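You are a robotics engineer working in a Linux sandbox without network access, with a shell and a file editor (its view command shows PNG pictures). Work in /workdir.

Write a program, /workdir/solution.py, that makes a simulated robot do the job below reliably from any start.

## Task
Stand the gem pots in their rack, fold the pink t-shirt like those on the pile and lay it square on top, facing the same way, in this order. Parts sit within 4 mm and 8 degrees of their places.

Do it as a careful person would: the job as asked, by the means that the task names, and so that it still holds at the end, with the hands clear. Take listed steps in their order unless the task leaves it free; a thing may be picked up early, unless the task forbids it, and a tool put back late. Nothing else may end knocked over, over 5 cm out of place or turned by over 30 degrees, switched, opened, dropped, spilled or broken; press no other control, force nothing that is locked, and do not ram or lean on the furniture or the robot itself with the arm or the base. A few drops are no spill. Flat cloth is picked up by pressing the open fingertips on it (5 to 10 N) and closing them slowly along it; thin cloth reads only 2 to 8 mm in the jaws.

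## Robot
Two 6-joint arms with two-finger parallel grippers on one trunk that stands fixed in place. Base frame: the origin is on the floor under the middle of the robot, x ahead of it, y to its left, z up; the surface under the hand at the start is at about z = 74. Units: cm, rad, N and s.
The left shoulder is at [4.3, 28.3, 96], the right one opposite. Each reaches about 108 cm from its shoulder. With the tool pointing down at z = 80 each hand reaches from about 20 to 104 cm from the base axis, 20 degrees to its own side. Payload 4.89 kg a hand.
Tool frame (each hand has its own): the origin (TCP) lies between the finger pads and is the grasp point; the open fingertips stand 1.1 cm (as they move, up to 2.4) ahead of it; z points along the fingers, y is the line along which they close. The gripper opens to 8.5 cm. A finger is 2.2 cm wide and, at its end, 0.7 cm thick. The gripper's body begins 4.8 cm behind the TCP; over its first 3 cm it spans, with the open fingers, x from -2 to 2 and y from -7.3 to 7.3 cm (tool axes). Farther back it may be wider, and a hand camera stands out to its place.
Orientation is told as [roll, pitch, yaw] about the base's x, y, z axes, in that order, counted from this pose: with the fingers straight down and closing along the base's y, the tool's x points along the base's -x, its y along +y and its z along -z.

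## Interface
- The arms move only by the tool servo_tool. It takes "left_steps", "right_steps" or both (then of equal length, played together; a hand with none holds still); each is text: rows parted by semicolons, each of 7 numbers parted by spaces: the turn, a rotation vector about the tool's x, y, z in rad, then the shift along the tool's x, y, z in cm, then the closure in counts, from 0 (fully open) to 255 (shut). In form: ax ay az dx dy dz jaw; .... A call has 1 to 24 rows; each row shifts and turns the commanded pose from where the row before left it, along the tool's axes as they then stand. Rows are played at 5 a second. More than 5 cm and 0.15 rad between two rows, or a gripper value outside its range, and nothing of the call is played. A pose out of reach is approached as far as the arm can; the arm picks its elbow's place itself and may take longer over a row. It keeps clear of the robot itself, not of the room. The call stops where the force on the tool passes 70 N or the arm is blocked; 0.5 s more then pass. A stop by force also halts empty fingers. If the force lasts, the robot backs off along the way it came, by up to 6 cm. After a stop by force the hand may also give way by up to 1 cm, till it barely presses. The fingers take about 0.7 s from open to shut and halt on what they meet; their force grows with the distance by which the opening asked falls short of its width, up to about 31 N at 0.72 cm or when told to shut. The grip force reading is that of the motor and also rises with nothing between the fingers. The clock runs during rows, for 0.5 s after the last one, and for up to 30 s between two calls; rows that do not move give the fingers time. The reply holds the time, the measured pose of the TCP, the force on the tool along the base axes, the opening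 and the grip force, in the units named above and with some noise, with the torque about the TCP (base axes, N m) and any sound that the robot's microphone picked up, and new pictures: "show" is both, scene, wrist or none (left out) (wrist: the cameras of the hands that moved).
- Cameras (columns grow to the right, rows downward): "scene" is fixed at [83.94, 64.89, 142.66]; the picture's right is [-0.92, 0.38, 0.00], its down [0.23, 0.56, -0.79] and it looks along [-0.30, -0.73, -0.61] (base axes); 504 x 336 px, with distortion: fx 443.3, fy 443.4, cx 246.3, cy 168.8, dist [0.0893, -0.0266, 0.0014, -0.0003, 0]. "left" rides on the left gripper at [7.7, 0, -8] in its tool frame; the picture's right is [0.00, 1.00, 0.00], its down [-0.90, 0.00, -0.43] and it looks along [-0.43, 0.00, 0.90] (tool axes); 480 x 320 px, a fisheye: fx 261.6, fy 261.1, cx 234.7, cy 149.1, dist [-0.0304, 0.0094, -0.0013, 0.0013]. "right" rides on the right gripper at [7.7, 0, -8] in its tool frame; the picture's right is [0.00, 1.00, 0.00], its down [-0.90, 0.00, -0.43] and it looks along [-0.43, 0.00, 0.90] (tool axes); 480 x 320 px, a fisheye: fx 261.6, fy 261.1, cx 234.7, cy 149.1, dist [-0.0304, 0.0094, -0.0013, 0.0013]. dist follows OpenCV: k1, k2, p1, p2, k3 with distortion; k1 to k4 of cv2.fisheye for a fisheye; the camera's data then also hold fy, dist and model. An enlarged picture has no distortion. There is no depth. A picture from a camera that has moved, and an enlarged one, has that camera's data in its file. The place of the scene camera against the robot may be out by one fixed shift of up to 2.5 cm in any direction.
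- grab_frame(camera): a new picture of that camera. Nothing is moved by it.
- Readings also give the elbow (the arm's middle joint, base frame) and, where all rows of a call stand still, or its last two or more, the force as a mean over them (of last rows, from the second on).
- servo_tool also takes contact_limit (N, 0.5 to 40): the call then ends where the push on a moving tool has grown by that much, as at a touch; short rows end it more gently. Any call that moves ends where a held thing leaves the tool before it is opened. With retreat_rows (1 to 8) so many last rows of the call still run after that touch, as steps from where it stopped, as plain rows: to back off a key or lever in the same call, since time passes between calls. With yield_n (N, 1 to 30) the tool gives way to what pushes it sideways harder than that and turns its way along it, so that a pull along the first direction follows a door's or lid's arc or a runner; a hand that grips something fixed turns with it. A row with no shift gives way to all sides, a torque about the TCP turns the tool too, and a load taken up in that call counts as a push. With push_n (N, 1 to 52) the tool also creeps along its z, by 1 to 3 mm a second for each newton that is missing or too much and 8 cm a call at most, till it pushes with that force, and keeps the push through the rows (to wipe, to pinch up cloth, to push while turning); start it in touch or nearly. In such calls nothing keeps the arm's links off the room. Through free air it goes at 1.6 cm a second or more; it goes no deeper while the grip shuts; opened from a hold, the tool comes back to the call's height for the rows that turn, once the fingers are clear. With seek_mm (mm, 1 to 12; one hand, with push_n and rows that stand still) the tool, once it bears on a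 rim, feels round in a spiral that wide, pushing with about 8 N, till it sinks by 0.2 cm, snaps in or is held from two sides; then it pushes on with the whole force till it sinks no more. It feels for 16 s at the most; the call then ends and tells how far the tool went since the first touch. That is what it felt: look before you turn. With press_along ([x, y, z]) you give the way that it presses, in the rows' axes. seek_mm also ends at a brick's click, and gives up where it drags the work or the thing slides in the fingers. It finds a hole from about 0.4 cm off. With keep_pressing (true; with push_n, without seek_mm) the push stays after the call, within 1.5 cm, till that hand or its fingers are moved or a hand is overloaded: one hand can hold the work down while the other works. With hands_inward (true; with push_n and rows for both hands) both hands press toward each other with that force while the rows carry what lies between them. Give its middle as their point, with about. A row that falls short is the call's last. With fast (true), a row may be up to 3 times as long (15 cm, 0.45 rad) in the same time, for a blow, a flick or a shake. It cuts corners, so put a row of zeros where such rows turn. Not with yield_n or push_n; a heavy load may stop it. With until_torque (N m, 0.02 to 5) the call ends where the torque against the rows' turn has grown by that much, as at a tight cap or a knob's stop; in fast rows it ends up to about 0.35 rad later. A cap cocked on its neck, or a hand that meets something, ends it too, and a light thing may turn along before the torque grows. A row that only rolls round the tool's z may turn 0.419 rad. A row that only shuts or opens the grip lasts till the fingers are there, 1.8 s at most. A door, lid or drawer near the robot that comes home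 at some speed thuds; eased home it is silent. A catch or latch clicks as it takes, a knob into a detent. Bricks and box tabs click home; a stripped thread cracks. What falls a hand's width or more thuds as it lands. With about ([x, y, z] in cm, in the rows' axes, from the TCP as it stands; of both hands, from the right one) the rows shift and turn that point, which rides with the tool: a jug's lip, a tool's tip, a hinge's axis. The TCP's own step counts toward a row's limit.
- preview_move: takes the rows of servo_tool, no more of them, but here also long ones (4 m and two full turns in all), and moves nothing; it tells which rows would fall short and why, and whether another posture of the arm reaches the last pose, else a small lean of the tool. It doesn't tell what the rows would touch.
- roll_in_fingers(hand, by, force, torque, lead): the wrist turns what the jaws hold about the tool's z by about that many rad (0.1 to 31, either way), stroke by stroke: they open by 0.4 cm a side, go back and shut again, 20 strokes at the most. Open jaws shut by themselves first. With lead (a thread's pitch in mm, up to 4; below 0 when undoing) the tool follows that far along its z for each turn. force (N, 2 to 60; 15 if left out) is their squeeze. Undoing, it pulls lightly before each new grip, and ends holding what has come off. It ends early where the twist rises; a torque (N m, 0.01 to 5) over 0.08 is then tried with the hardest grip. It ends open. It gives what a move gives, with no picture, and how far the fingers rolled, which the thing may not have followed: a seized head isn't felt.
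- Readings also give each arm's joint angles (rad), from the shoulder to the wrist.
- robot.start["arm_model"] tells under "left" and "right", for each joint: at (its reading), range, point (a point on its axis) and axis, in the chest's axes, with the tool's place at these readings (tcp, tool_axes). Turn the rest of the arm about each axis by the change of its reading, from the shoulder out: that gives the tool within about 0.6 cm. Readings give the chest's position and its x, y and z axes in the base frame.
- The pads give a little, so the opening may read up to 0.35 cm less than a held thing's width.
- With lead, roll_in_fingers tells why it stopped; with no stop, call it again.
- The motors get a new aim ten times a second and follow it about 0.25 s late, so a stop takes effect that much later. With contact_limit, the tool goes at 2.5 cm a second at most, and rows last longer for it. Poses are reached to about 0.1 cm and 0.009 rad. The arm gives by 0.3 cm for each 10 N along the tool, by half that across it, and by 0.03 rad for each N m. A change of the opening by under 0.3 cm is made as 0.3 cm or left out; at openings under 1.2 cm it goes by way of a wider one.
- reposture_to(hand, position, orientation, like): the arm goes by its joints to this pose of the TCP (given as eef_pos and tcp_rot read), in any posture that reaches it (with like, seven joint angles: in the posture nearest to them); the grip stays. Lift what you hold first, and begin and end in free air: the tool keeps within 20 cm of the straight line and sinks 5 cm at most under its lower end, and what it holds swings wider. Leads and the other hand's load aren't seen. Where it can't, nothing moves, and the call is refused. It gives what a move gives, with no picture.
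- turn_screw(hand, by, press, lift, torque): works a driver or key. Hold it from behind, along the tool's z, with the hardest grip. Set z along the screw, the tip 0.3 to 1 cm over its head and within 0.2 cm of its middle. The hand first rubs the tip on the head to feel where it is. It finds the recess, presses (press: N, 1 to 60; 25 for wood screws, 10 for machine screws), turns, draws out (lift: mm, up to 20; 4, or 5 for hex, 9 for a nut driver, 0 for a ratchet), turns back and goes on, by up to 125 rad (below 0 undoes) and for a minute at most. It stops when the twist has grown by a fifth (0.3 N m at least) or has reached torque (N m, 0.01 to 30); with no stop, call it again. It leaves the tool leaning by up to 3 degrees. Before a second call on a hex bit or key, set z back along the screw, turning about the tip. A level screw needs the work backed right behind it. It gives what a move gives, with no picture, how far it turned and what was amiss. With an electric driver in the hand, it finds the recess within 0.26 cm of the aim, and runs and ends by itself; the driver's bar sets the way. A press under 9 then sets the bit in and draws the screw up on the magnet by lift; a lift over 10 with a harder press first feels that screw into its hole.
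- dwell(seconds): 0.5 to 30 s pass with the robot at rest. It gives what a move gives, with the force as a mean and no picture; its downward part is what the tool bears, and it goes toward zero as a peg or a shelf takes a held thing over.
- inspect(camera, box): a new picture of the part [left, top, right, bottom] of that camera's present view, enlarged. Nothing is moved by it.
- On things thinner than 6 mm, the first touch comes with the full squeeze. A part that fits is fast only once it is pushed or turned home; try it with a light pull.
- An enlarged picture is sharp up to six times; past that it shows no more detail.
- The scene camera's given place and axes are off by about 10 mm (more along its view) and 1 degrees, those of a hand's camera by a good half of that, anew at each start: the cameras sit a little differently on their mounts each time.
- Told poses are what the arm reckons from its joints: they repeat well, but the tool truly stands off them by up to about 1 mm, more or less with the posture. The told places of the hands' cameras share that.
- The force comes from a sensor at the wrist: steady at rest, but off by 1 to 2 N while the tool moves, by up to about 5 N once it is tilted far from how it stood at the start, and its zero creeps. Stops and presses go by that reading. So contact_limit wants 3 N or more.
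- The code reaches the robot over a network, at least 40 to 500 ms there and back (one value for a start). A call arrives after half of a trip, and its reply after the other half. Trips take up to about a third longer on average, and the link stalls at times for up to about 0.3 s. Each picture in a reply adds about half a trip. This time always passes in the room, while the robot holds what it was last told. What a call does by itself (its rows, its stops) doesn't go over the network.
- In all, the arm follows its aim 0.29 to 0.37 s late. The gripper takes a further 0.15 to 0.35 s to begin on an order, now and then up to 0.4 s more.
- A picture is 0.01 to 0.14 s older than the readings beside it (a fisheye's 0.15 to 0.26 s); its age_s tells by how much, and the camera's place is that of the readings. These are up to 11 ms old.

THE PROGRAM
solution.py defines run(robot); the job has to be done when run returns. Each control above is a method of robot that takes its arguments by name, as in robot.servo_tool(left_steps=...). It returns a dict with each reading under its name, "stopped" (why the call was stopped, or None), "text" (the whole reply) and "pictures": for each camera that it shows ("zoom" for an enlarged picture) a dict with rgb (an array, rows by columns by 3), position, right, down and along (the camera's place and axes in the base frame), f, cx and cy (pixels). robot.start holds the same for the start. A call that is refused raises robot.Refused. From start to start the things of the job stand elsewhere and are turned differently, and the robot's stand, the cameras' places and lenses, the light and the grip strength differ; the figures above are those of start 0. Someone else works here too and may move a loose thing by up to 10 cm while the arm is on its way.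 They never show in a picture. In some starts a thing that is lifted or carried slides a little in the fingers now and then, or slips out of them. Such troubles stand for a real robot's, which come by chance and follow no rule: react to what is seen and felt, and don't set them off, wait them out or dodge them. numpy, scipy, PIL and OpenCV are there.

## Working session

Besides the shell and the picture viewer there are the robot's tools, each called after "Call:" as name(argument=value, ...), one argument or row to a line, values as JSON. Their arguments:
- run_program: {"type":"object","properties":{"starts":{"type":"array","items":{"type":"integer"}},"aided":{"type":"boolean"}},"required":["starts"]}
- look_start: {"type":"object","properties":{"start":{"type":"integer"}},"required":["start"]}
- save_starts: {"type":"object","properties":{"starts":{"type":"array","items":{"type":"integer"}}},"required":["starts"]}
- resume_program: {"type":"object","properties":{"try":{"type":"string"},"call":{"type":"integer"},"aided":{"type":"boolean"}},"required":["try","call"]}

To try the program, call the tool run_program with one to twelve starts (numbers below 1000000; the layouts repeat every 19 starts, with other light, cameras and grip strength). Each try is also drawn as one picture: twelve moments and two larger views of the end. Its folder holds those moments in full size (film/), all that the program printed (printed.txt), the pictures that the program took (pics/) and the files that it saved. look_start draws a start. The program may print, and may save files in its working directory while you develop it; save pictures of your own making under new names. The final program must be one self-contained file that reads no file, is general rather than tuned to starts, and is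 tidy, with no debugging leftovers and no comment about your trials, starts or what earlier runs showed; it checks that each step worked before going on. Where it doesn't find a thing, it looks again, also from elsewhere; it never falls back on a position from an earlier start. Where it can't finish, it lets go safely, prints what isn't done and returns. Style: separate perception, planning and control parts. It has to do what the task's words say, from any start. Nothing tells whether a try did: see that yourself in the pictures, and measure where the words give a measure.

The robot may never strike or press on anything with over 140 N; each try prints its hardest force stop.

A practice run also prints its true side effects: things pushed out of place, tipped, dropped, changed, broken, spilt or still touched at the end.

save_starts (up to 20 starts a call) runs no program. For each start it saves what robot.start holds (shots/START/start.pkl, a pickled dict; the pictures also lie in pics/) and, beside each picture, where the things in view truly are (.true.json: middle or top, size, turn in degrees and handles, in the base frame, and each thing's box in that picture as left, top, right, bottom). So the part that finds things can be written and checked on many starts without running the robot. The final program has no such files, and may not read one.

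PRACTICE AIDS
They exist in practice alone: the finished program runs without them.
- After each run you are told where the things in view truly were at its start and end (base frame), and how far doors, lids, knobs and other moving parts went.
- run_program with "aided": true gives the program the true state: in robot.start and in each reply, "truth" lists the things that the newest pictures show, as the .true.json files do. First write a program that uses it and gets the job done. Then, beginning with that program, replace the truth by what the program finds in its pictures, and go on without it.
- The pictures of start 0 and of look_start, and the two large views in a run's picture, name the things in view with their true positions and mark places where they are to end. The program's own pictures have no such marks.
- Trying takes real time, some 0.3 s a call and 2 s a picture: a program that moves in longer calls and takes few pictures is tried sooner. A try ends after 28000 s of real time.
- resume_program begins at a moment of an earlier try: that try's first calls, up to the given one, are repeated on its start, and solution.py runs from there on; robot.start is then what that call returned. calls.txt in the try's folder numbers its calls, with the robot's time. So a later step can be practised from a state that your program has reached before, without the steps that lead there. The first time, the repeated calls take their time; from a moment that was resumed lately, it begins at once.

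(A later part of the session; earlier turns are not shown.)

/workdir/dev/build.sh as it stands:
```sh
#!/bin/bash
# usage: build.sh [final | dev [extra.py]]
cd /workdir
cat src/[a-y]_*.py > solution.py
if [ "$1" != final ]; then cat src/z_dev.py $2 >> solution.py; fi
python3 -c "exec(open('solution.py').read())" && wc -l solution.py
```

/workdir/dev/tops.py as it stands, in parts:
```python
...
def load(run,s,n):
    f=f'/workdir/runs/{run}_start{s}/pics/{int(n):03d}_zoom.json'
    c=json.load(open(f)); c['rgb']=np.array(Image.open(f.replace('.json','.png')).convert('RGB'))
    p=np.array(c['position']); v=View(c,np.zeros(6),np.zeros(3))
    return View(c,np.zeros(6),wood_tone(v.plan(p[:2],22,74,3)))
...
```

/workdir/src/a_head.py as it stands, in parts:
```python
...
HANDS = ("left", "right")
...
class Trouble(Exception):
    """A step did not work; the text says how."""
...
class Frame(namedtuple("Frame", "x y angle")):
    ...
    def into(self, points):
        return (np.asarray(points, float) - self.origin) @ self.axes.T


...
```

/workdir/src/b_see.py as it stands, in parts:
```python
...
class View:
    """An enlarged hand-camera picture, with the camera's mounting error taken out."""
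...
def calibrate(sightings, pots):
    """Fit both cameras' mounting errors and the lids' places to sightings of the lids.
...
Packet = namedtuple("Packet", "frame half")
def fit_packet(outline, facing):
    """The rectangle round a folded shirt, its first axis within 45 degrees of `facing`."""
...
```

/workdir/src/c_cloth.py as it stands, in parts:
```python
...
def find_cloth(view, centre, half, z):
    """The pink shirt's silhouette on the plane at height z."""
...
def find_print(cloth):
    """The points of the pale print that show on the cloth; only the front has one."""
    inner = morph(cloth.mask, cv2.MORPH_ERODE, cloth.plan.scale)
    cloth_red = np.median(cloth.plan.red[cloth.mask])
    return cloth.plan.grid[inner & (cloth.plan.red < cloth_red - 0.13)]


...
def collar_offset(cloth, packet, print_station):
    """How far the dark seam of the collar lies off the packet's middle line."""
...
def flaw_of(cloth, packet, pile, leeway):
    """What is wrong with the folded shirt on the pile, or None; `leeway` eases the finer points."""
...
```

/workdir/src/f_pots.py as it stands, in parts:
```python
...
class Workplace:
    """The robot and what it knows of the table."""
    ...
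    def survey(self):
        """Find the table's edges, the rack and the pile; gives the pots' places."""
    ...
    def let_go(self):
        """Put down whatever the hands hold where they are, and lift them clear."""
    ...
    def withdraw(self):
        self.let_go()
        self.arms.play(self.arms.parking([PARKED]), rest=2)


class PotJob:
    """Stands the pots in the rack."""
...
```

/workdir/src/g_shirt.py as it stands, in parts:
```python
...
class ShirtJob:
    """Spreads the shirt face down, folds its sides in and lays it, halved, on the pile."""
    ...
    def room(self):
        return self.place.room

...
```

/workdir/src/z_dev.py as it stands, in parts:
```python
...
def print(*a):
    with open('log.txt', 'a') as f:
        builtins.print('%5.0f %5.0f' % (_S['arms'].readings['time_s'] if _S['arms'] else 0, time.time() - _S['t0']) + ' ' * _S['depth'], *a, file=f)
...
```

```bash
cd /workdir; cat dev/pile_pics.py dev/judge.py dev/pots.py dev/base.py; cat /tmp/col.py /tmp/w.py; ls /tmp/*.py | tail -40
```

```text
# usage: pile_pics.py RUN start:x,y,deg ...   top-down map of the last picture that shows the pile, with the green shirt's true outline
import sys,glob,json,cv2,numpy as np
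run=sys.argv[1]; T=[]
for a in sys.argv[2:]:
    s,rest=a.split(':'); gx,gy,gd=map(float,rest.split(','))
    best=None
    for f in sorted(glob.glob(f'/workdir/runs/{run}_start{s}/pics/*zoom.json'),key=lambda f:int(f.split('/')[-1].split('_')[0])):
        c=json.load(open(f)); p=np.array(c['position']); al=np.array(c['along'])
        im=f.replace('.json','.png')
        A=np.column_stack([c['right'],c['down'],c['along']])
        l=(np.array([gx,gy,79.3])-p)@A
        px=l[:2]/l[2]*c['f']+[c['cx'],c['cy']]
        h,w=cv2.imread(im).shape[:2] if l[2]>0 else (0,0)
        if abs(px[0]-w/2)<w*0.18 and abs(px[1]-h/2)<h*0.22 and np.hypot(*(p[:2]-[gx,gy]))<22 and p[2]>110: best=(c,im,A,p)
    c,f,A,p=best; im=cv2.imread(f)
    sc=11; half=19
    st=np.arange(-half,half,1/sc); ang=np.radians(gd+90)
    u=np.array([np.cos(ang),np.sin(ang)]); v=np.array([-u[1],u[0]])
    G=np.array([gx,gy])-st[:,None,None]*u-st[None,:,None]*v
    P=np.concatenate([G,np.full(G.shape[:2]+(1,),79.0)],-1)
    l=(P-p)@A; px=(l[...,:2]/l[...,2:]*c['f']+[c['cx'],c['cy']]).astype(np.float32)
    o=cv2.remap(im,px[...,0],px[...,1],cv2.INTER_CUBIC)
    for k in range(-15,16,5):
        q=int((k+half)*sc); cv2.line(o,(q,0),(q,6),(255,255,255),1); cv2.line(o,(0,q),(6,q),(255,255,255),1)
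    cv2.putText(o,s+' '+f.split('/')[-1][:3],(10,26),0,0.6,(0,255,255),1,cv2.LINE_AA); T.append(o)
while len(T)%3: T.append(np.zeros_like(T[0]))
for k in range(0,len(T),6):
    t=T[k:k+6]
    cv2.imwrite(f'/workdir/view/p{k//6}.png',np.vstack([np.hstack(t[i:i+3]) for i in range(0,len(t),3)]))
# usage: judge.py RUN start:x,y,deg ...  measures the last on-pile picture against the last picture of the bare pile
import sys,glob,json,cv2,numpy as np
exec(open('/workdir/solution.py').read())
from PIL import Image
run=sys.argv[1]
for a in sys.argv[2:]:
    s,rest=a.split(':'); gx,gy,gd=map(float,rest.split(','))
    fr=Frame(gx,gy,np.radians(gd+90)); res={}
    for f in sorted(glob.glob(f'/workdir/runs/{run}_start{s}/pics/*zoom.json'),key=lambda f:int(f.split('/')[-1].split('_')[0])):
        c=json.load(open(f)); p=np.array(c['position'])
        if np.hypot(*(p[:2]-[gx,gy]))>22 or p[2]<110: continue
        c['rgb']=np.array(Image.open(f.replace('.json','.png')).convert('RGB'))
        v=View(c,np.zeros(6),np.zeros(3)); v=View(c,np.zeros(6),wood_tone(v.plan((gx,gy),22,74,3)))
        for name,z in (('green',77.6),('pink',79.2)):
            pl=v.plan((gx,gy),22,z,8); m=morph(getattr(pl,name)(),cv2.MORPH_CLOSE,4)
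            o=pl.outlines(m,300)
            if o and length(area_and_middle(o[0])[1]-(gx,gy))<4:
                l=fr.into(o[0]); res[name]=(l.min(0),l.max(0),area_and_middle(o[0])[0])
    g,p=res['green'],res['pink']
    print(s,'green',np.round(g[1]-g[0],1),'pink',np.round(p[1]-p[0],1),'edges past green: crease %.1f collar %.1f right %.1f left %.1f'%(g[0][0]-p[0][0],p[1][0]-g[1][0],g[0][1]-p[0][1],p[1][1]-g[1][1]),'fill %.2f (green %.2f)'%(p[2]/np.prod(p[1]-p[0]),g[2]/np.prod(g[1]-g[0])))
import numpy as np,sys
for line in sys.stdin:
    v=line.split()
    if not v: continue
    x,y,a=map(float,v[1:4]); P=np.array(v[4:],float).reshape(3,2)
    W=np.array([x,y])+np.outer([-6.8,0,6.8],[np.cos(np.radians(a)),np.sin(np.radians(a))])
    print(v[0],np.round([np.linalg.norm(P-w,axis=1).min() for w in W],2))
import time, pickle, os
import numpy as np, cv2
from scipy.spatial.transform import Rotation as Rot, Slerp
R0 = np.diag([-1., 1., -1.])
def rpy_to_R(rpy): return Rot.from_euler('xyz', rpy).as_matrix() @ R0
def R_to_rpy(R): return Rot.from_matrix(R @ R0).as_euler('xyz')
def down(yaw=0., pitch=0., roll=0.):
    return rpy_to_R([roll, pitch, yaw])
class Bot:
    def __init__(s, robot):
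        s.r = robot; s.last = robot.start; s.read = dict(robot.start)
        s.p = {}; s.R = {}; s.jaw = {}
        for h in ('left', 'right'):
            s.sync(h); s.jaw[h] = 0 if s.read[h+'_opening'] > 8 else (255 if s.read[h+'_opening'] < 1.5 else int(255*(1-s.read[h+'_opening']/8.5)))
    def sync(s, h):
        s.p[h] = np.array(s.read[h+'_eef_pos'], float); s.R[h] = rpy_to_R(s.read[h+'_tcp_rot'])
    def note(s, rep):
        s.last = rep; s.read.update(rep); return rep
    def rows(s, h, poses):
        p, R = s.p[h], s.R[h]; out = []
        for q, Q, j in poses:
            a = Rot.from_matrix(R.T @ Q).as_rotvec(); d = R.T @ (np.array(q) - p)
            out.append(' '.join('%.5f' % v for v in [*a, *d]) + ' %d' % j); p, R = np.array(q, float), Q
        return ';'.join(out)
    def play(s, paths, **kw):
        n = len(next(iter(paths.values())))
        for i in range(0, n, 24):
            part = {h: P[i:i+24] for h, P in paths.items()}
            args = {h+'_steps': s.rows(h, P) for h, P in part.items()}
            k = dict(kw)
            if i + 24 < n: k.pop('show', None)
            rep = s.note(s.r.servo_tool(**args, **k))
            for h, P in part.items():
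                s.p[h], s.R[h], s.jaw[h] = np.array(P[-1][0], float), P[-1][1], P[-1][2]
            if rep['stopped'] or 'push_n' in kw:
                for h in part: s.sync(h)
            if rep['stopped']:
                print('  stopped:', rep['stopped']); break
        return rep
    def go(s, left=None, right=None, step=4.5, turn=0.14, n=None, **kw):
        T = {h: t for h, t in (('left', left), ('right', right)) if t is not None}
        full = {}
        m = 1
        for h, t in T.items():
            q = np.array(t[0], float) if t[0] is not None else s.p[h]
            Q = t[1] if len(t) > 1 and t[1] is not None else s.R[h]
            j = t[2] if len(t) > 2 else s.jaw[h]
            a = Rot.from_matrix(s.R[h].T @ Q).as_rotvec()
            m = max(m, int(np.ceil(np.linalg.norm(q - s.p[h]) / step)), int(np.ceil(np.linalg.norm(a) / turn)))
            full[h] = q, a, j
        m = max(m, n or 1)
        paths = {h: [(s.p[h] + (q - s.p[h]) * k / m, s.R[h] @ Rot.from_rotvec(a * k / m).as_matrix(), round(s.jaw[h] + (j - s.jaw[h]) * k / m)) for k in range(1, m + 1)] for h, (q, a, j) in full.items()}
        return s.play(paths, **kw)
    def pic(s, cam, name=None):
        rep = s.note(s.r.grab_frame(camera=cam)); return rep['pictures'][cam]
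    def state(s, tag=''):
        r = s.read
        print(tag, 't=%.1f' % r['time_s'], *['%s p=%s rot=%s F=%s open=%.2f grip=%.1f |' % (h[0], r[h+'_eef_pos'], r[h+'_tcp_rot'], r[h+'_force'], r[h+'_opening'], r[h+'_grip_force']) for h in ('left', 'right')])
def shirt(rep):
    return [t for t in rep.get('truth', []) if t['name'].startswith('pink t')]
def tr(b, tag=''):
    for t in shirt(b.last): print('   ', tag, {k: v for k, v in t.items() if k not in ('name', 'box')})
def pinch(b, h, xy, yaw=0., opening=5., push=7., z0=84., rows=8):
    j = int(255 * (1 - opening / 8.5))
    b.go(**{h: ([xy[0], xy[1], z0], down(yaw), j)})
    b.go(**{h: ([xy[0], xy[1], 74.5], None)}, step=1.0, contact_limit=4); b.state('touch')
    p, R = b.p[h], b.R[h]
    b.play({h: [(p, R, j)] * 2 + [(p, R, int(j + (255 - j) * k / rows)) for k in range(1, rows + 1)] + [(p, R, 255)] * 2}, push_n=push); b.state('pinched')
import builtins
def print(*a):
    with open('log.txt', 'a') as f: builtins.print(*a, file=f)
def tr(b, tag=''):
    for t in shirt(b.last): print('   ', tag, 'own', t['own_corners'], 'neck', t['neck'], 'open', t['lies_open'], 'top', t['top_z'])
def _state(s, tag=''):
    r = s.read
    print(tag, 't=%.1f' % r['time_s'], *['%s %s F%s o%.2f g%.0f |' % (h[0], np.round(r[h+'_eef_pos'],1).tolist(), r[h+'_force'], r[h+'_opening'], r[h+'_grip_force']) for h in ('left', 'right')])
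Bot.state = _state
def look(b, h, xy, z=115, box=(110,20,370,280), **other):
    b.go(**{h:([xy[0]+3.5, xy[1], z], down(0,0.44), 0)}, **other)
    return b.note(b.r.inspect(camera=h, box=list(box)))
def J(o): return int(round(255 * (1 - o / 8.5)))
def pinch2(b, T, opening=4., push=7., z0=78., rows=4, hover=86):
    j = J(opening)
    b.go(**{h: ([x, y, hover], down(yaw), j) for h, (x, y, yaw) in T.items()})
    b.go(**{h: ([x, y, z0], down(yaw), j) for h, (x, y, yaw) in T.items()}); b.state('above')
    b.play({h: [(b.p[h], b.R[h], j)] * 5 + [(b.p[h], b.R[h], int(j + (255 - j) * k / rows)) for k in range(1, rows + 1)] + [(b.p[h], b.R[h], 255)] for h in T}, push_n=push); b.state('pinched')
    print(b.last['text'][:300].split('time_s')[0])
def path(b, W, step=4.7, turn=0.14, **kw):
    """W: dict hand -> list of (p, R or None, jaw or None); subdivides."""
    out = {h: [] for h in W}; cur = {h: (b.p[h], b.R[h], b.jaw[h]) for h in W}
    for i in range(len(next(iter(W.values())))):
        m = 1; nx = {}
        for h in W:
            w = list(W[h][i]) + [None, None]; p, R, j = cur[h]
            q = np.array(w[0], float) if w[0] is not None else p; Q = w[1] if w[1] is not None else R; k = w[2] if w[2] is not None else j
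            a = Rot.from_matrix(R.T @ Q).as_rotvec(); nx[h] = q, Q, k, a
            m = max(m, int(np.ceil(np.linalg.norm(q - p) / step)), int(np.ceil(np.linalg.norm(a) / turn)))
        for h in W:
            p, R, j = cur[h]; q, Q, k, a = nx[h]
            out[h] += [(p + (q - p) * s / m, R @ Rot.from_rotvec(a * s / m).as_matrix(), round(j + (k - j) * s / m)) for s in range(1, m + 1)]
            cur[h] = q, Q, k
    return b.play(out, **kw)
def stretch(h, p, R):
    s = 1 if h == 'left' else -1
    q = np.array(p, float) - 24.2 * R[:, 2] - [6, 42 * s, 96]
    r = np.hypot(q[0], q[1]); az = np.arctan2(q[1], q[0]) + s * np.arcsin(13.4 / r)
    a = np.array([np.cos(az), np.sin(az), 0]); n = np.array([-a[1], a[0], 0])
    ax = np.cross(R[:, 2], n); ax /= np.linalg.norm(ax)
    return np.hypot(q @ a - 10 * (ax @ a), q[2] - 10 * ax[2])
def reachable(h, tip, R, lim=79.5):
    """TCP pose for a fingertip point, leaning outward as far as needed"""
    s = 1 if h == 'left' else -1
    out = np.array([tip[0] - 6, tip[1] - 42 * s, 0.]); out /= np.linalg.norm(out)
    for t in np.arange(0, 0.8, 0.02):
        Q = Rot.from_rotvec(np.cross(out, [0, 0, 1]) * t).as_matrix() @ R
        p = np.array(tip, float) - 2.4 * Q[:, 2]
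        if stretch(h, p, Q) < lim: break
    return p, Q
def lean(R, d, t):
    """lean the fingers by t toward horizontal direction d"""
    return Rot.from_rotvec(np.cross([d[0], d[1], 0], [0, 0, 1]) * t).as_matrix() @ R
def tippath(b, W, **kw):
    return path(b, {h: [(*reachable(h, w[0], w[1]), w[2]) for w in P] for h, P in W.items()}, **kw)
def fastpinch(b, T, opening=3.5, z=74.0, hover=82):
    j = J(opening)
    tippath(b, {h: [([x, y, hover], down(yaw), j), ([x, y, 76], down(yaw), j), ([x, y, 74.8], down(yaw), j), ([x, y, z], down(yaw), j)] for h, (x, y, yaw) in T.items()}); b.state('down')
    tippath(b, {h: [([x, y, z + 0.02 * k], down(yaw), int(j + (255 - j) * k / 4)) for k in range(1, 5)] + [([x, y, z + 0.1], down(yaw), 255)] for h, (x, y, yaw) in T.items()}); b.state('closed')
def fold(b, G, line, normal, n=8, height=0.8, zend=75.2, extra=0.0, wipe=3., **kw):
    """G: hand -> (x,y,yaw). normal: direction of travel"""
    nrm = np.array(normal, float); W = {}; ends = {}
    for h, (x, y, yaw) in G.items():
        p = np.array([x, y]); r = (np.array(line) - p) @ nrm; W[h] = []
        for k in range(1, n + 1):
            a = np.pi * k / n
            q = p + nrm * (r * (1 - np.cos(a)) + extra * k / n)
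            W[h].append(([q[0], q[1], 74.2 + (zend - 74.2) * k / n + height * r * np.sin(a)], down(yaw), 255))
        ends[h] = W[h][-1]
    tippath(b, W, **kw); b.state('folded'); tr(b)
    up = np.array([0, 0, 1.]); d = np.array([*nrm, 0])
    tippath(b, {h: [(e[0], e[1], J(2.5)), (e[0]+up*0.01, e[1], J(2.5)), (e[0]+up*0.02, e[1], J(2.5)), (e[0] + d * wipe/2+up*0.3, e[1], J(2.5)), (e[0] + d * wipe+up*0.5, e[1], J(2.5)), (e[0] + d * wipe + up * 8, e[1], J(2.5))] for h, e in ends.items()}); b.state('released')
def project(c,P):
    d=np.asarray(P,float)-c['position']; x=d@c['right']; y=d@c['down']; z=d@c['along']
    if c.get('model')=='fisheye':
        r=np.hypot(x,y)+1e-9; th=np.arctan2(r,z); k=c['dist']; td=th*(1+k[0]*th**2+k[1]*th**4+k[2]*th**6+k[3]*th**8); a,b=x/r*td,y/r*td
    else:
        a,b=x/z,y/z
        if 'dist' in c:
            k=c['dist']; r2=a*a+b*b; g=1+k[0]*r2+k[1]*r2*r2
            a,b=a*g+2*k[2]*a*b+k[3]*(r2+2*a*a),b*g+k[2]*(r2+2*b*b)+2*k[3]*a*b
    return np.stack([c['cx']+c['f']*a,c['cy']+c.get('fy',c['f'])*b],-1)
def campose(b,h):
    R=b.R[h]; return dict(position=b.p[h]+R@[7.7,0,-8],right=R@[0,1,0],down=R@[-.903,0,-.43],along=R@[-.43,0,.903],f=261.6,cx=234.7,cy=149.1,dist=[-0.0304,0.0094,-0.0013,0.0013],model='fisheye')
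def zoom(b,h,c,r):
    P=[[c[0]+r*np.cos(a),c[1]+r*np.sin(a),c[2]] for a in np.arange(0,6.28,.4)]
    uv=project(campose(b,h),P); lo=np.maximum(uv.min(0),0); hi=np.minimum(uv.max(0),[480,320])
    return b.note(b.r.inspect(camera=h,box=[int(lo[0]),int(lo[1]),int(hi[0]),int(hi[1])]))
def above(c,height,yaw=0.,pitch=0.25):
    R=Rot.from_euler('z',yaw).as_matrix()@down(0,pitch); return np.array([c[0],c[1],c[2]+height])-R@[7.7,0,-8],R
import sys,glob,pickle
__name__='lib'; exec(open('/workdir/dev/tops.py').read())
def find_collar(cloth, packet):
    """The lowest point of the collar's seam, in the packet's frame, and how dark that seam shows."""
    dark = cv2.GaussianBlur(cloth.plan.light, (0, 0), 0.6 * cloth.plan.scale) - cloth.plan.light
    dark = np.clip(dark, -0.05, 0.08) * morph(cloth.mask, cv2.MORPH_ERODE, 0.4 * cloth.plan.scale)
    angles = np.linspace(-1.2, 1.2, 25)
    spots = np.array(list(product(np.arange(0.0, 9.0, 0.2), np.arange(-5.0, 5.0, 0.2))))
    best = (-np.inf, None)
    for width,depth in product(WIDTHS,DEPTHS):
        seam = np.column_stack([depth * (1.0 - np.cos(angles)), width * np.sin(angles)])
        scores = np.array([cloth.plan.sample(dark, packet.frame.out(spots + point)) for point in seam]).mean(axis=0)
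        best = max(best, (scores.max(), tuple(spots[scores.argmax()]),width,depth))
    return best
WIDTHS=(5.2,5.6,6.0); DEPTHS=(5.0,6.0,7.0)
H=pickle.load(open('/workdir/dev/halves.pkl','rb')); items=[]
H['112a']=H['112a'][:5]+([289],)
for key,(run,s,flat,strip,half,piles) in H.items():
    v=load(run,s,piles[-1]); items.append((key,v,find_cloth(v,v.position[:2],30,79.3)))
for d in sorted(glob.glob('/workdir/runs/040_start*')):
    pic,pos,axes,wood,centre,half,z=pickle.load(open(sorted(glob.glob(d+'/c*.pkl'))[-1],'rb'))
    v=View(pic,np.zeros(6),wood); v.position,v.axes=pos,axes; items.append((d[-2:],v,find_cloth(v,centre,half,z)))
T=[]
for key,v,c in items:
    p=fit_packet(c.outline,0.0); sc,(u,w),wd,dp=find_collar(c,p); l=p.frame.into(c.outline)
    pr=p.frame.into(find_print(c)); pm=np.percentile(pr,[2,98],axis=0).mean(axis=0)
    corner=[l[(sg*l[:,1]>p.half[1]-2.3),0].max()-u for sg in (1,-1)]
    print(key,'score %.3f'%sc,'shape',wd,dp,'off %.1f'%w,'end %.1f'%(l[:,0].max()-u),'corners %.1f %.1f'%tuple(corner),'print %.1f %.1f'%(u-pm[0],pm[1]),'size %.1f %.1f'%tuple(2*p.half))
    o=topdown(v,p.frame.out((5,0)),11.5,7,79.3,p.frame.angle+np.pi)[25:140,:161].copy()
    a=np.linspace(-1.2,1.2,7)
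    for x,y in np.column_stack([u+dp*(1-np.cos(a)),w+wd*np.sin(a)]): cv2.circle(o,(int((11.5-y)*7),int((11.5+5-x)*7)-25),1,(0,255,0),-1)
    cv2.putText(o,key,(3,110),0,0.4,(0,255,255),1,cv2.LINE_AA); T.append(o)
while len(T)%8: T.append(np.zeros_like(T[0]))
cv2.imwrite('/workdir/view/t.png',np.vstack([np.hstack(T[i:i+8]) for i in range(0,len(T),8)]))
import sys,glob,pickle,re
__name__='lib'; exec(open('/workdir/dev/tops.py').read())
for d in sorted(glob.glob('/workdir/runs/040_start*')):
    log=open(d+'/log.txt').read().split('\n')
    idx=[i for i,l in enumerate(log) if '> fold_over' in l]
    ch=[]
    for i in idx:
        for l in log[i+1:i+60]:
            if '< choose' in l and 'None' not in l: ch.append(re.sub(r'\s+',' ',l.split('=')[1])); break
    cl=[]
    for f in sorted(glob.glob(d+'/c*.pkl')):
        pic,pos,axes,wood,centre,half,z=pickle.load(open(f,'rb'))
        v=View(pic,np.zeros(6),wood); v.position,v.axes=pos,axes
        cl.append(find_cloth(v,centre,half,z) if z<77 else None)
    k=max(i for i,c in enumerate(cl) if c and c.area>1280)
    fr=fit_shirt(cl[k],find_hem(cl[k])[0])[0]
    strip=[c for c in cl[k:] if c and 600<c.area<900][-1]
    w=[np.round([np.interp(u,*flank(strip,fr,side,3,44).T) for u in (6,12,22,38)],1).tolist() for side in (-1,1)]
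    l=fr.into(strip.outline); top=l[l[:,0]<l[:,0].min()+0.9]
    print(d[-2:],'L',int(d[-2:])%19,'ang %.2f'%fr.angle,w,'collar %.1f'%((top[:,1].min()+top[:,1].max())/2)); print('    ',ch[1])
/tmp/exp.py
/tmp/fin.py
/tmp/fk.py
/tmp/fl.py
/tmp/fold.py
/tmp/lay.py
/tmp/p1.py
/tmp/pots.py
/tmp/prev.py
/tmp/prev2.py
/tmp/scoop.py
/tmp/scoop2.py
/tmp/st.py
/tmp/st2.py
/tmp/st20.py
/tmp/stack.py
/tmp/t1.py
/tmp/t10.py
/tmp/t2.py
/tmp/t20.py
/tmp/t21.py
/tmp/t22.py
/tmp/t23.py
/tmp/t24.py
/tmp/t25.py
/tmp/t26.py
/tmp/t27.py
/tmp/t28.py
/tmp/t29.py
/tmp/t3.py
/tmp/t30.py
/tmp/t31.py
/tmp/t4.py
/tmp/t5.py
/tmp/t6.py
/tmp/t7.py
/tmp/t8.py
/tmp/t9.py
/tmp/w.py
/tmp/x.py
```

```bash
cd /workdir; cat dev/tops.py; cat > /tmp/fl2.py <<'E'
import sys,glob,pickle
__name__='lib'; exec(open('/workdir/dev/tops.py').read())
H=pickle.load(open('/workdir/dev/halves.pkl','rb')); items=[]
H['112a']=H['112a'][:5]+([289],)
for key,(run,s,flat,strip,half,piles) in H.items():
    v=load(run,s,piles[-1]); items.append((key,v,find_cloth(v,v.position[:2],30,79.3)))
for d in sorted(glob.glob('/workdir/runs/040_start*')):
    pic,pos,axes,wood,centre,half,z=pickle.load(open(sorted(glob.glob(d+'/c*.pkl'))[-1],'rb'))
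    v=View(pic,np.zeros(6),wood); v.position,v.axes=pos,axes; items.append((d[-2:],v,find_cloth(v,centre,half,z)))
for key,v,c in items:
    p=fit_packet(c.outline,0.0)
    pile=Packet(p.frame,np.array([11.45,9.45]))
    try:
        low, high = np.percentile(p.frame.into(find_print(c)), [2.0, 98.0], axis=0); station,offset=(low+high)/2
        print(key,'collar %.1f'%collar_offset(c,p,station),'end %.1f'%(p.frame.into(c.outline)[:,0].max()-station),'print off %.1f'%offset,'size',np.round(2*p.half,1),flaw_of(c,p,pile,0.0))
    except Exception as e: print(key,e)
E
python3 /tmp/fl2.py
```

```text
# usage: tops.py RUN start:pic,pic,... ...   top-down maps centred on the pink cloth
import sys,glob,json,cv2,numpy as np
exec(open('/workdir/solution.py').read())
from PIL import Image
def load(run,s,n):
    f=f'/workdir/runs/{run}_start{s}/pics/{int(n):03d}_zoom.json'
    c=json.load(open(f)); c['rgb']=np.array(Image.open(f.replace('.json','.png')).convert('RGB'))
    p=np.array(c['position']); v=View(c,np.zeros(6),np.zeros(3))
    return View(c,np.zeros(6),wood_tone(v.plan(p[:2],22,74,3)))
def topdown(v,centre,half,sc,z,ang=0.0):
    st=np.arange(-half,half,1/sc); u=heading(ang); w=heading(ang+np.pi/2)
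    G=np.array(centre)+st[:,None,None]*u+st[None,:,None]*w
    l=v.local(at_height(G,z)); c=v.picture; px=(l[...,:2]/l[...,2:]*c['f']+[c['cx'],c['cy']]).astype(np.float32)
    o=cv2.remap(np.ascontiguousarray(c['rgb'][...,::-1]),px[...,0],px[...,1],cv2.INTER_CUBIC)
    return np.clip(o*(95/np.exp(v.wood[2])),0,255).astype(np.uint8)
if __name__=='__main__':
    run=sys.argv[1]; R=[]
    for a in sys.argv[2:]:
        s,ns=a.split(':'); T=[]
        for n in ns.split(','):
            v=load(run,s,n); z=79.2 if v.position[1]<-5 else 74.8
            c=find_cloth(v,v.position[:2],45,z); half=26 if c.area>600 else 15
            o=topdown(v,(c.outline.min(0)+c.outline.max(0))/2,half,128/half,z)[:256,:256]
            cv2.putText(o,f'{s} {n}',(3,14),0,0.5,(0,255,255),1,cv2.LINE_AA); T.append(o)
        while len(T)<5: T.append(np.zeros_like(T[0]))
        R.append(np.hstack(T))
    cv2.imwrite('/workdir/view/t.png',np.vstack(R))
100a collar 0.2 end 14.8 print off 0.6 size [21.9 18.5] None
101a collar -0.6 end 14.9 print off -0.2 size [21.5 18.6] None
102a collar -0.8 end 15.3 print off 0.0 size [21.4 19.3] None
103a collar 0.0 end 14.6 print off 0.4 size [21.7 18.8] None
104a collar -0.8 end 15.1 print off -0.0 size [21.8 18.1] None
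105a collar 0.0 end 15.3 print off -0.3 size [22.5 20. ] None
106a collar 1.0 end 15.8 print off -0.5 size [28.  21.4] does not lie within its edges
106b collar 1.0 end 16.1 print off 1.8 size [22.  20.2] None
107a collar -0.2 end 15.0 print off 0.2 size [22.4 17.6] None
108a collar -0.8 end 15.2 print off -0.5 size [21.9 19.6] None
109a collar -0.8 end 14.6 print off -0.1 size [20.9 17.4] None
110a collar -0.8 end 14.5 print off 0.2 size [21.2 18.2] None
111a collar -0.8 end 14.9 print off -0.1 size [21.8 19.3] None
112a collar -0.2 end 14.8 print off 0.6 size [21.2 18.2] None
113a collar -0.2 end 16.5 print off -0.2 size [22.6 19.7] has its hem sticking out
114a collar -1.4 end 14.9 print off -0.3 size [20.9 18.2] None
115a collar -0.2 end 15.6 print off 0.1 size [22.3 19.3] None
117a collar -0.2 end 15.7 print off 0.2 size [22.3 20. ] None
118a collar 0.2 end 14.7 print off 0.3 size [21.9 19.8] None
119a collar -0.4 end 14.0 print off -0.1 size [20.8 18.7] None
120a collar -0.4 end 14.9 print off 0.2 size [21.4 18.6] None
125a collar 3.0 end 13.3 print off 1.6 size [20.3 17.1] does not have its collar in the middle
126a collar 2.6 end 15.4 print off 1.7 size [22.5 18.8] does not have its collar in the middle
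130a collar -0.2 end 14.3 print off 0.5 size [23.6 19.7] is not square
57 collar -0.6 end 14.5 print off -0.3 size [22.1 18.8] None
58 collar -0.8 end 15.1 print off 0.1 size [21.5 19. ] None
61 collar -0.8 end 16.1 print off -0.4 size [22.  19.7] None
64 collar -2.8 end 15.0 print off -0.4 size [21.5 19.3] does not have its collar in the middle
66 collar -0.8 end 14.6 print off 0.2 size [21.2 17.7] None
67 collar -0.2 end 16.0 print off 0.1 size [21.9 18.9] None
68 collar 1.0 end 14.9 print off -0.0 size [21.6 20.3] None
69 collar 1.8 end 14.3 print off 0.4 size [22.4 18. ] is not square
70 collar 0.4 end 14.6 print off 0.5 size [21.5 18.9] None
71 collar -0.6 end 14.1 print off -0.0 size [20.8 17.6] None
72 collar -0.6 end 14.6 print off -0.7 size [21.6 18.1] None
73 collar 0.6 end 14.6 print off 0.4 size [22.  19.3] None
```

```bash
cd /workdir; cat runs/044_start116/printed.txt | head -20; sed -n 30,60p runs/044_start116/calls.txt | cut -c1-170; cat /tmp/pots.py | head -30
```

```text
Pots: a move was stopped: stopped in row 7 (right hand): the held thing left the tool; the commanded pose is now the measured one
Pots: a pot could not be picked up
Pots: a pot could not be picked up
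Pots: a pot could not be picked up
Pots: a pot could not be picked up
Pots: a pot could not be picked up
Pots: a pot could not be picked up
Pots: a pot could not be picked up
Pots: a pot could not be picked up
Not done: standing the pots in the rack and folding the shirt onto the pile (not all pots stand in the rack).
30 57.9 s servo_tool
31 59.8 s servo_tool
32 62.7 s servo_tool
33 64.5 s servo_tool
34 66.4 s servo_tool
35 68.3 s servo_tool
36 68.6 s inspect
37 72.3 s servo_tool
38 72.7 s inspect
39 74.6 s servo_tool
40 76.8 s servo_tool
41 79.7 s servo_tool
42 81.3 s servo_tool
43 83.5 s servo_tool
44 85.9 s servo_tool
45 87.1 s servo_tool
46 89.8 s servo_tool
47 90.1 s inspect
48 93.7 s servo_tool
49 93.9 s inspect
50 94.4 s inspect
51 94.9 s preview_move
52 99.9 s servo_tool
53 100.2 s inspect
54 103.9 s servo_tool
55 104.2 s inspect
56 108.0 s servo_tool
57 108.4 s inspect
58 112.1 s servo_tool
59 112.4 s inspect
60 116.2 s servo_tool
def pot_truth(robot):
    return [(t['centre'], t.get('tilt')) for t in robot.grab_frame(camera='scene').get('truth', []) if 'gem' in t['name']]
def DEV(robot):
    robot.start['pictures'] = {h: robot.grab_frame(camera=h)['pictures'][h] for h in HANDS}
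    place = Workplace(robot); arms = place.arms; place.let_go()
    job = PotJob(place, place.calibrate(place.survey()))
    job.spots = [np.array([66.0, 10.6]), np.array([53.8, 16.3]), np.array([58.0, -5.0])]
    job.run(); print('POTS', pot_truth(robot))
    z = place.room.z; h = 'right'
    for xy, ang, twice in (((74, -3), 3.0, 0), ((70, -12), 0.1, 0), ((60, 0), 1.6, 0), ((85, -3), 2.4, 0), ((56, -2), -0.8, 1), ((84, -15.2), 1.0, 2)):
        print('CASE', xy, ang, twice)
        well = wells_of(place.room.rack); well = well[well[:, 0].argmin() if twice != 2 else 1]
        def P(p, hgt, yaw, lean, o): return [{h: Pose(at_height(p, z + hgt), fingers_down(yaw, lean), o)}]
        arms.arrive(arms.make_way(h) + P(well, 12, 0, 0, 7.0)); arms.move(P(well, 4.6, 0, 0, 7.0), pace=1.5); arms.move(P(well, 4.6, 0, 0, 0), rest=2)
        arms.move(P(well, 12, 0, 0, 0)); mid = np.array([62.0, -3.0])
        arms.move(P(mid, 12, 0, 0, 0)); arms.play(P(mid, 3.6, 0, 0, 0), pace=1.0, contact_limit=4.0); arms.move([arms.offset([h], opening=7.0)], rest=2); arms.move(P(mid, 10, 0, 0, 7))
        flip = abs(ang) > 1.7; yaw = wrap(ang + np.pi) if flip else ang
        a, b = (0.55, -0.8) if flip else (-0.8, 0.55)
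        arms.arrive(P(mid, 10, 0, a, 7) + P(mid, 3.6, 0, a, 7), pace=2.0); arms.move(P(mid, 3.6, 0, a, 0), rest=2)
        arms.move(P(mid, 11, 0, a, 0) + P(mid, 11, yaw, b, 0) + P(xy, 11, yaw, b, 0))
        arms.play(P(xy, 3.0, yaw, b, 0), pace=1.0, contact_limit=4.0); arms.move([arms.offset([h], opening=7.0)], rest=2); arms.move([arms.offset([h], UP * 8)])
        if twice == 1:
            c = np.array(xy) + 1.0 * heading(ang)
            arms.arrive(P(c - 0.5 * heading(ang) * -1, 10, yaw, a, 7) + P(c + 0.5 * heading(ang), 2.8, yaw, a, 7), pace=2.0); arms.move([arms.offset([h], opening=0.0)], rest=2)
            arms.move(P(c, 10, yaw, a, 0) + P(c, 10, yaw, b, 0)); arms.play(P(c, 2.0, yaw, b, 0), pace=1.0, contact_limit=4.0); arms.move([arms.offset([h], opening=7.0)], rest=2); arms.move([arms.offset([h], UP * 8)])
        arms.move([PARKED]); print('BEFORE', pot_truth(robot))
        job.loose = []
        try: job.run()
        except Trouble as t: print('FAILED', t); break
        arms.move([PARKED]); print('POTS', pot_truth(robot))
```

Call:
save_starts(
  starts=[116],
)

```text
shots/116: start.pkl, pics/000_scene.true.json, pics/000_right.true.json, pics/000_left.true.json
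```

```bash
cd /workdir; sleep 5; ls shots/116/pics; python3 -c "
import json
for t in json.load(open('shots/116/pics/000_scene.true.json')):
    print(t if isinstance(t,str) else {k:v for k,v in t.items() if k in ('name','centre','yaw')})
"; ls runs/044_start116/pics | head -30
```

```text
000_left.json
000_left.png
000_left.true.json
000_right.json
000_right.png
000_right.true.json
000_scene.json
000_scene.png
000_scene.true.json
time_s
things
000_left.json
000_left.png
000_right.json
000_right.png
000_scene.json
000_scene.png
002_zoom.json
002_zoom.png
003_zoom.json
003_zoom.png
007_zoom.json
007_zoom.png
009_zoom.json
009_zoom.png
012_zoom.json
012_zoom.png
017_zoom.json
017_zoom.png
020_zoom.json
020_zoom.png
023_zoom.json
023_zoom.png
025_zoom.json
025_zoom.png
028_zoom.json
028_zoom.png
035_zoom.json
035_zoom.png
037_zoom.json
037_zoom.png
```

```bash
cd /workdir; python3 -c "
import json
for t in json.load(open('shots/116/pics/000_scene.true.json'))['things']:
    print({k:v for k,v in t.items() if k in ('name','centre','yaw')})
"
```

```text
{'name': 'pot rack', 'centre': [84.9, -14.4, 74.8], 'yaw': 65.0}
{'name': 'gem pot', 'centre': [50.1, 0.0, 75.9], 'yaw': -82.0}
{'name': 'gem pot', 'centre': [64.5, 8.8, 75.9], 'yaw': 142.0}
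{'name': 'gem pot', 'centre': [58.1, 0.8, 75.9], 'yaw': -136.0}
{'name': 'pink t-shirt', 'centre': [64.8, 27.7, 76.6]}
{'name': 'folded green t-shirt', 'centre': [51.6, -20.3, 77.1], 'yaw': -83.0}
{'name': 'folded white t-shirt', 'centre': [52.8, -19.4, 75.0], 'yaw': -86.0}
{'name': 'wide petal ring', 'centre': [60.8, -41.7, 75.1], 'yaw': -90.0}
{'name': 'wide petal ring', 'centre': [45.8, -41.7, 75.1], 'yaw': -80.0}
```

```bash
cd /workdir; cat > /tmp/x.py <<'E'
def DEV(robot):
    robot.start['pictures'] = {h: robot.grab_frame(camera=h)['pictures'][h] for h in HANDS}
    place = Workplace(robot); place.let_go()
    job = PotJob(place, place.calibrate(place.survey()))
    job.spots = [np.array(p) for p in ((50.1, 0.0), (64.5, 8.8), (58.1, 0.8))]
    job.run(); place.withdraw()
E
dev/build.sh dev /tmp/x.py
```

```text
2024 solution.py
```

Call:
resume_program(
  try="044_start116",
  call=45,
)

```text
start 116: the program ran to its end; ended at 238 s after 78 calls; force stops 0; side effects: none; picture: runs/047_start116/film.png
truly, at the start (base frame, cm): pot rack middle [84.9, -14.4, 74.8], turned 65.0 degrees; gem pot middle [50.1, 0.0, 75.9], turned -82.0 degrees; gem pot middle [64.5, 8.8, 75.9], turned 142.0 degrees; gem pot middle [58.1, 0.8, 75.9], turned -136.0 degrees; pink t-shirt middle [64.8, 27.7, 76.6], its own corners (two of the hem, then the upper outer ends) [[66.4, 26.9, 74.1], [63.7, 33.0, 74.1], [61.8, 36.8, 74.5], [70.6, 19.7, 74.1]], the middle of its top edge [65.9, 39.2, 74.1], 24% lying open; folded green t-shirt middle [51.6, -20.3, 77.1], turned -83.0 degrees; folded white t-shirt middle [52.8, -19.4, 75.0], turned -86.0 degrees; wide petal ring middle [60.8, -41.7, 75.1], turned -90.0 degrees; wide petal ring middle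 [45.8, -41.7, 75.1], turned -80.0 degrees
truly, at the end (base frame, cm): pot rack middle [84.9, -14.4, 74.8], turned 65.0 degrees; gem pot middle [81.9, -20.6, 76.5], turned -91.0 degrees; gem pot middle [87.8, -8.1, 76.5], turned 85.0 degrees; gem pot middle [84.8, -14.4, 76.5], turned -159.0 degrees; pink t-shirt middle [64.8, 27.7, 76.6], its own corners (two of the hem, then the upper outer ends) [[66.4, 26.9, 74.1], [63.7, 33.0, 74.1], [61.8, 36.8, 74.5], [70.6, 19.7, 74.1]], the middle of its top edge [65.9, 39.2, 74.1], 24% lying open; wide petal ring middle [45.8, -41.7, 75.1], turned -80.0 degrees; wide petal ring middle [45.9, -55.6, 75.1], turned -60.0 degrees; wide petal ring middle [60.8, -41.7, 75.1], turned -90.0 degrees; leaf pair middle [62.8, -53.0, 74.6], turned 0.0 degrees; stamen ring middle [42.8, -66.5, 74.5], turned -90.0 degrees; folded green t-shirt middle [51.6, -20.3, 77.1], turned -83.0 degrees; folded white t-shirt middle [52.8, -19.4, 75.0], turned -86.0 degrees
```

```bash
cd /workdir; cut -c1-220 runs/047_start116/log.txt | grep -v "^ *[0-9]* *[0-9]* *lid" | head -50
```

```text
   93    82 < survey () = ([61.21 -8.28] [ 85.3  -15.52] [64.67  8.19]) 
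  128   117 < calibrate ( ([61.21 -8.28] [ 85.3  -15.52] [64.67  8.19])) = ([61.06 -7.1 ] [ 84.61 -14.33] [64.58  8.79]) 
  132   122 < inspect_rack () = (0 2) 
  132   122 rack (85.06 -14.39 1.13) seated err [[-0.09, 0.03]]
  132   122  < plan_pot ( [61.06 -7.1 ] [ 82.16 -20.54] ([64.58  8.79] [ 84.98 -14.36])) = (right 0.00 1.50 -0.40) 
  137   127  < sight_pot (  [61.06 -7.1 ] 7.00) = None 
  141   131  < sight_pot (  [61.06 -7.1 ] 20.00) = ([61.02 -7.1 ] 77.58 True) 
  143   134   < find_fallen_pot ( [61.18 -7.16] 75.90) = ([61.1  -7.19] [-0.42 -0.91] False) 
  166   155  < stand_up  = [50.1  0. ] [44.8, 46.9, 108.08] F[-0.6, -0.3, 0.1] o8.52 | [50.05, -0.03, 85.97] F[-0.2, 0.2, -0.8] o6.00
  166   155  < plan_pot ( [50.1  0. ] [ 82.16 -20.54] ([64.58  8.79] [ 84.98 -14.36])) = (right 0.00 0.00 -0.40) 
  170   161  < sight_pot (  [50.1  0. ] 7.00) = ([49.21 -2.12] 77.15 True) 
  170   161  < plan_pot ( [49.21 -2.12] [ 82.16 -20.54] ([64.58  8.79] [ 84.98 -14.36])) = (right 0.00 0.00 -0.40) 
  172   163  < sight_pot (  [49.21 -2.12] 7.00) = ([49.23 -2.15] 77.13 True) 
  180   170 < pick  = (right -0.40 0.00) [44.81, 46.9, 108.08] F[-0.6, -0.5, 0.0] o8.52 | [49.23, -2.14, 84.05] F[-0.4, -0.1, -0.5] o3.96
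  184   177  < aim_at_well ( 0 right -0.40 0.00) = [ 82.01 -20.55  79.11] 
  195   188  STOP stopped in row 10 (right hand): the forc [44.81, 46.9, 108.08] F[-0.2, -0.4, -0.5] o8.52 | [81.99, -20.6, 78.69] F[0.2, 0.0, 1.1] o3.96
  198   192 < insert  = None [44.8, 46.9, 108.08] F[-0.1, -0.4, -0.4] o8.52 | [82.01, -20.58, 86.74] F[0.1, 0.1, -0.6] o5.24
  200   196 < inspect_rack () = (2) 
  200   196 rack (85.06 -14.38 1.13) seated err [[-0.08, 0.03], [-0.13, 0.03]]
  200   197  < plan_pot ( [64.58  8.79] [87.96 -8.23] ([ 84.98 -14.35] [ 82.03 -20.5 ])) = (right 0.00 0.00 -1.00) 
  205   201  < sight_pot (  [64.58  8.79] 7.00) = ([64.56  8.79] 77.15 True) 
  213   210 < pick  = (right -1.00 0.00) [44.81, 46.9, 108.08] F[0.0, -0.3, 0.0] o8.52 | [64.55, 8.81, 83.98] F[-0.3, 1.0, -0.5] o3.96
  216   217  < aim_at_well ( 2 right -1.00 0.00) = [87.75 -8.15 79.08] 
  224   225  STOP stopped in row 10 (right hand): the forc [44.81, 46.9, 108.08] F[-0.3, -0.7, 0.1] o8.52 | [87.77, -8.15, 78.6] F[-0.3, -0.2, 0.3] o3.96
  227   228 < insert  = None [44.81, 46.9, 108.08] F[-0.8, -0.8, 0.0] o8.52 | [87.75, -8.15, 86.63] F[-0.4, 0.7, -0.7] o5.20
  230   231 < inspect_rack () = () 
  230   231 rack (85.05 -14.43 1.13) seated err [[0.03, 0.22], [-0.08, 0.03], [-0.13, 0.03]]
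  237   239 END
```

```bash
cd /workdir; cat > /tmp/x.py <<'E'
_sq = ShirtJob.square_up
def _sq2(self, leeway):
    _sq(self, leeway)
    p = self.room.pile.frame.origin
    print('PILE', p, os.getcwd())
    if leeway == 0.0 and not _S.get('forced') and (p[1] < -38 or self.room.near > FORCE_NEAR):
        _S['forced'] = True
        raise Trouble('forced rejection')
ShirtJob.square_up = _sq2
FORCE_NEAR = 999
E
for r in 040_start57 040_start58 040_start61 040_start64 040_start66 040_start67 040_start68 040_start69 040_start70 040_start71 040_start72 040_start73; do s=${r##*start}; echo -n "$s L$((s%19)) "; grep STATE runs/$r/log.txt | python3 -c "
import sys
l=sys.stdin.read(); st=eval(l[l.index('STATE')+6:]); r=st['room']; print([round(v,1) for v in r[1:4]],[round(v,2) for v in r[4]],[round(v,2) for v in r[5]])"; done; head -3 runs/040_start57/log.txt | cut -c1-100; python3 -c "
import cv2; im=cv2.imread('/workdir/runs/040_start57/c01.png'); print(im.shape)"
```

```text
57 L0 [29.8, 98.2, 54.2] [83.24, -12.89, 0.23] [45.54, -32.66, 0.09]
58 L1 [27.8, 97.2, 58.2] [71.08, -20.4, 1.42] [46.35, -26.77, 0.02]
61 L4 [24.2, 94.2, 64.2] [79.96, -18.46, 0.78] [41.57, -22.38, 0.05]
64 L7 [34.8, 105.8, 49.8] [88.67, -16.74, 2.49] [51.04, -36.01, 0.02]
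66 L9 [34.2, 104.2, 68.8] [80.93, -5.06, 1.64] [51.55, -15.69, 0.02]
67 L10 [29.2, 100.2, 53.2] [78.45, -27.52, 2.11] [47.62, -33.15, 0.14]
68 L11 [34.8, 104.8, 68.2] [75.77, 9.11, 1.6] [50.44, -13.45, 0.02]
69 L12 [39.2, 109.8, 54.2] [92.04, -12.91, 0.91] [59.33, -31.63, -0.09]
70 L13 [25.8, 93.8, 58.8] [68.79, -12.39, 3.08] [39.92, -26.59, 0.0]
71 L14 [38.8, 107.8, 53.2] [82.02, -6.25, 1.86] [57.82, -31.78, 0.14]
72 L15 [25.8, 94.2, 58.8] [68.42, -31.1, 3.06] [42.13, -26.83, -0.13]
73 L16 [29.2, 99.2, 43.2] [76.17, -20.92, 1.86] [44.9, -42.6, -0.05]
    2     5 < survey () = ([35.73 -7.58] [53.27 -6.51] [64.4  -7.58]) 
   31    35 < calibrate ( ([35.73 -7.58] [53.27 -6.51] [64.4  -7.58])) = ([36.01 -8.78] [53.57 -7.73
   34    38 < inspect_rack () = (0 1 2) 
(448, 448, 3)
```

```bash
cd /workdir; cat > /tmp/x.py <<'E'
_sq = ShirtJob.square_up
def _sq2(self, leeway):
    _sq(self, leeway)
    p = self.room.pile.frame.origin
    if leeway == 0.0 and (p[1] < -40.5 or p[1] > -14.6):
        raise Trouble('forced rejection')
ShirtJob.square_up = _sq2
LIMIT = 4200
E
dev/build.sh dev /tmp/x.py
```

```text
2026 solution.py
```

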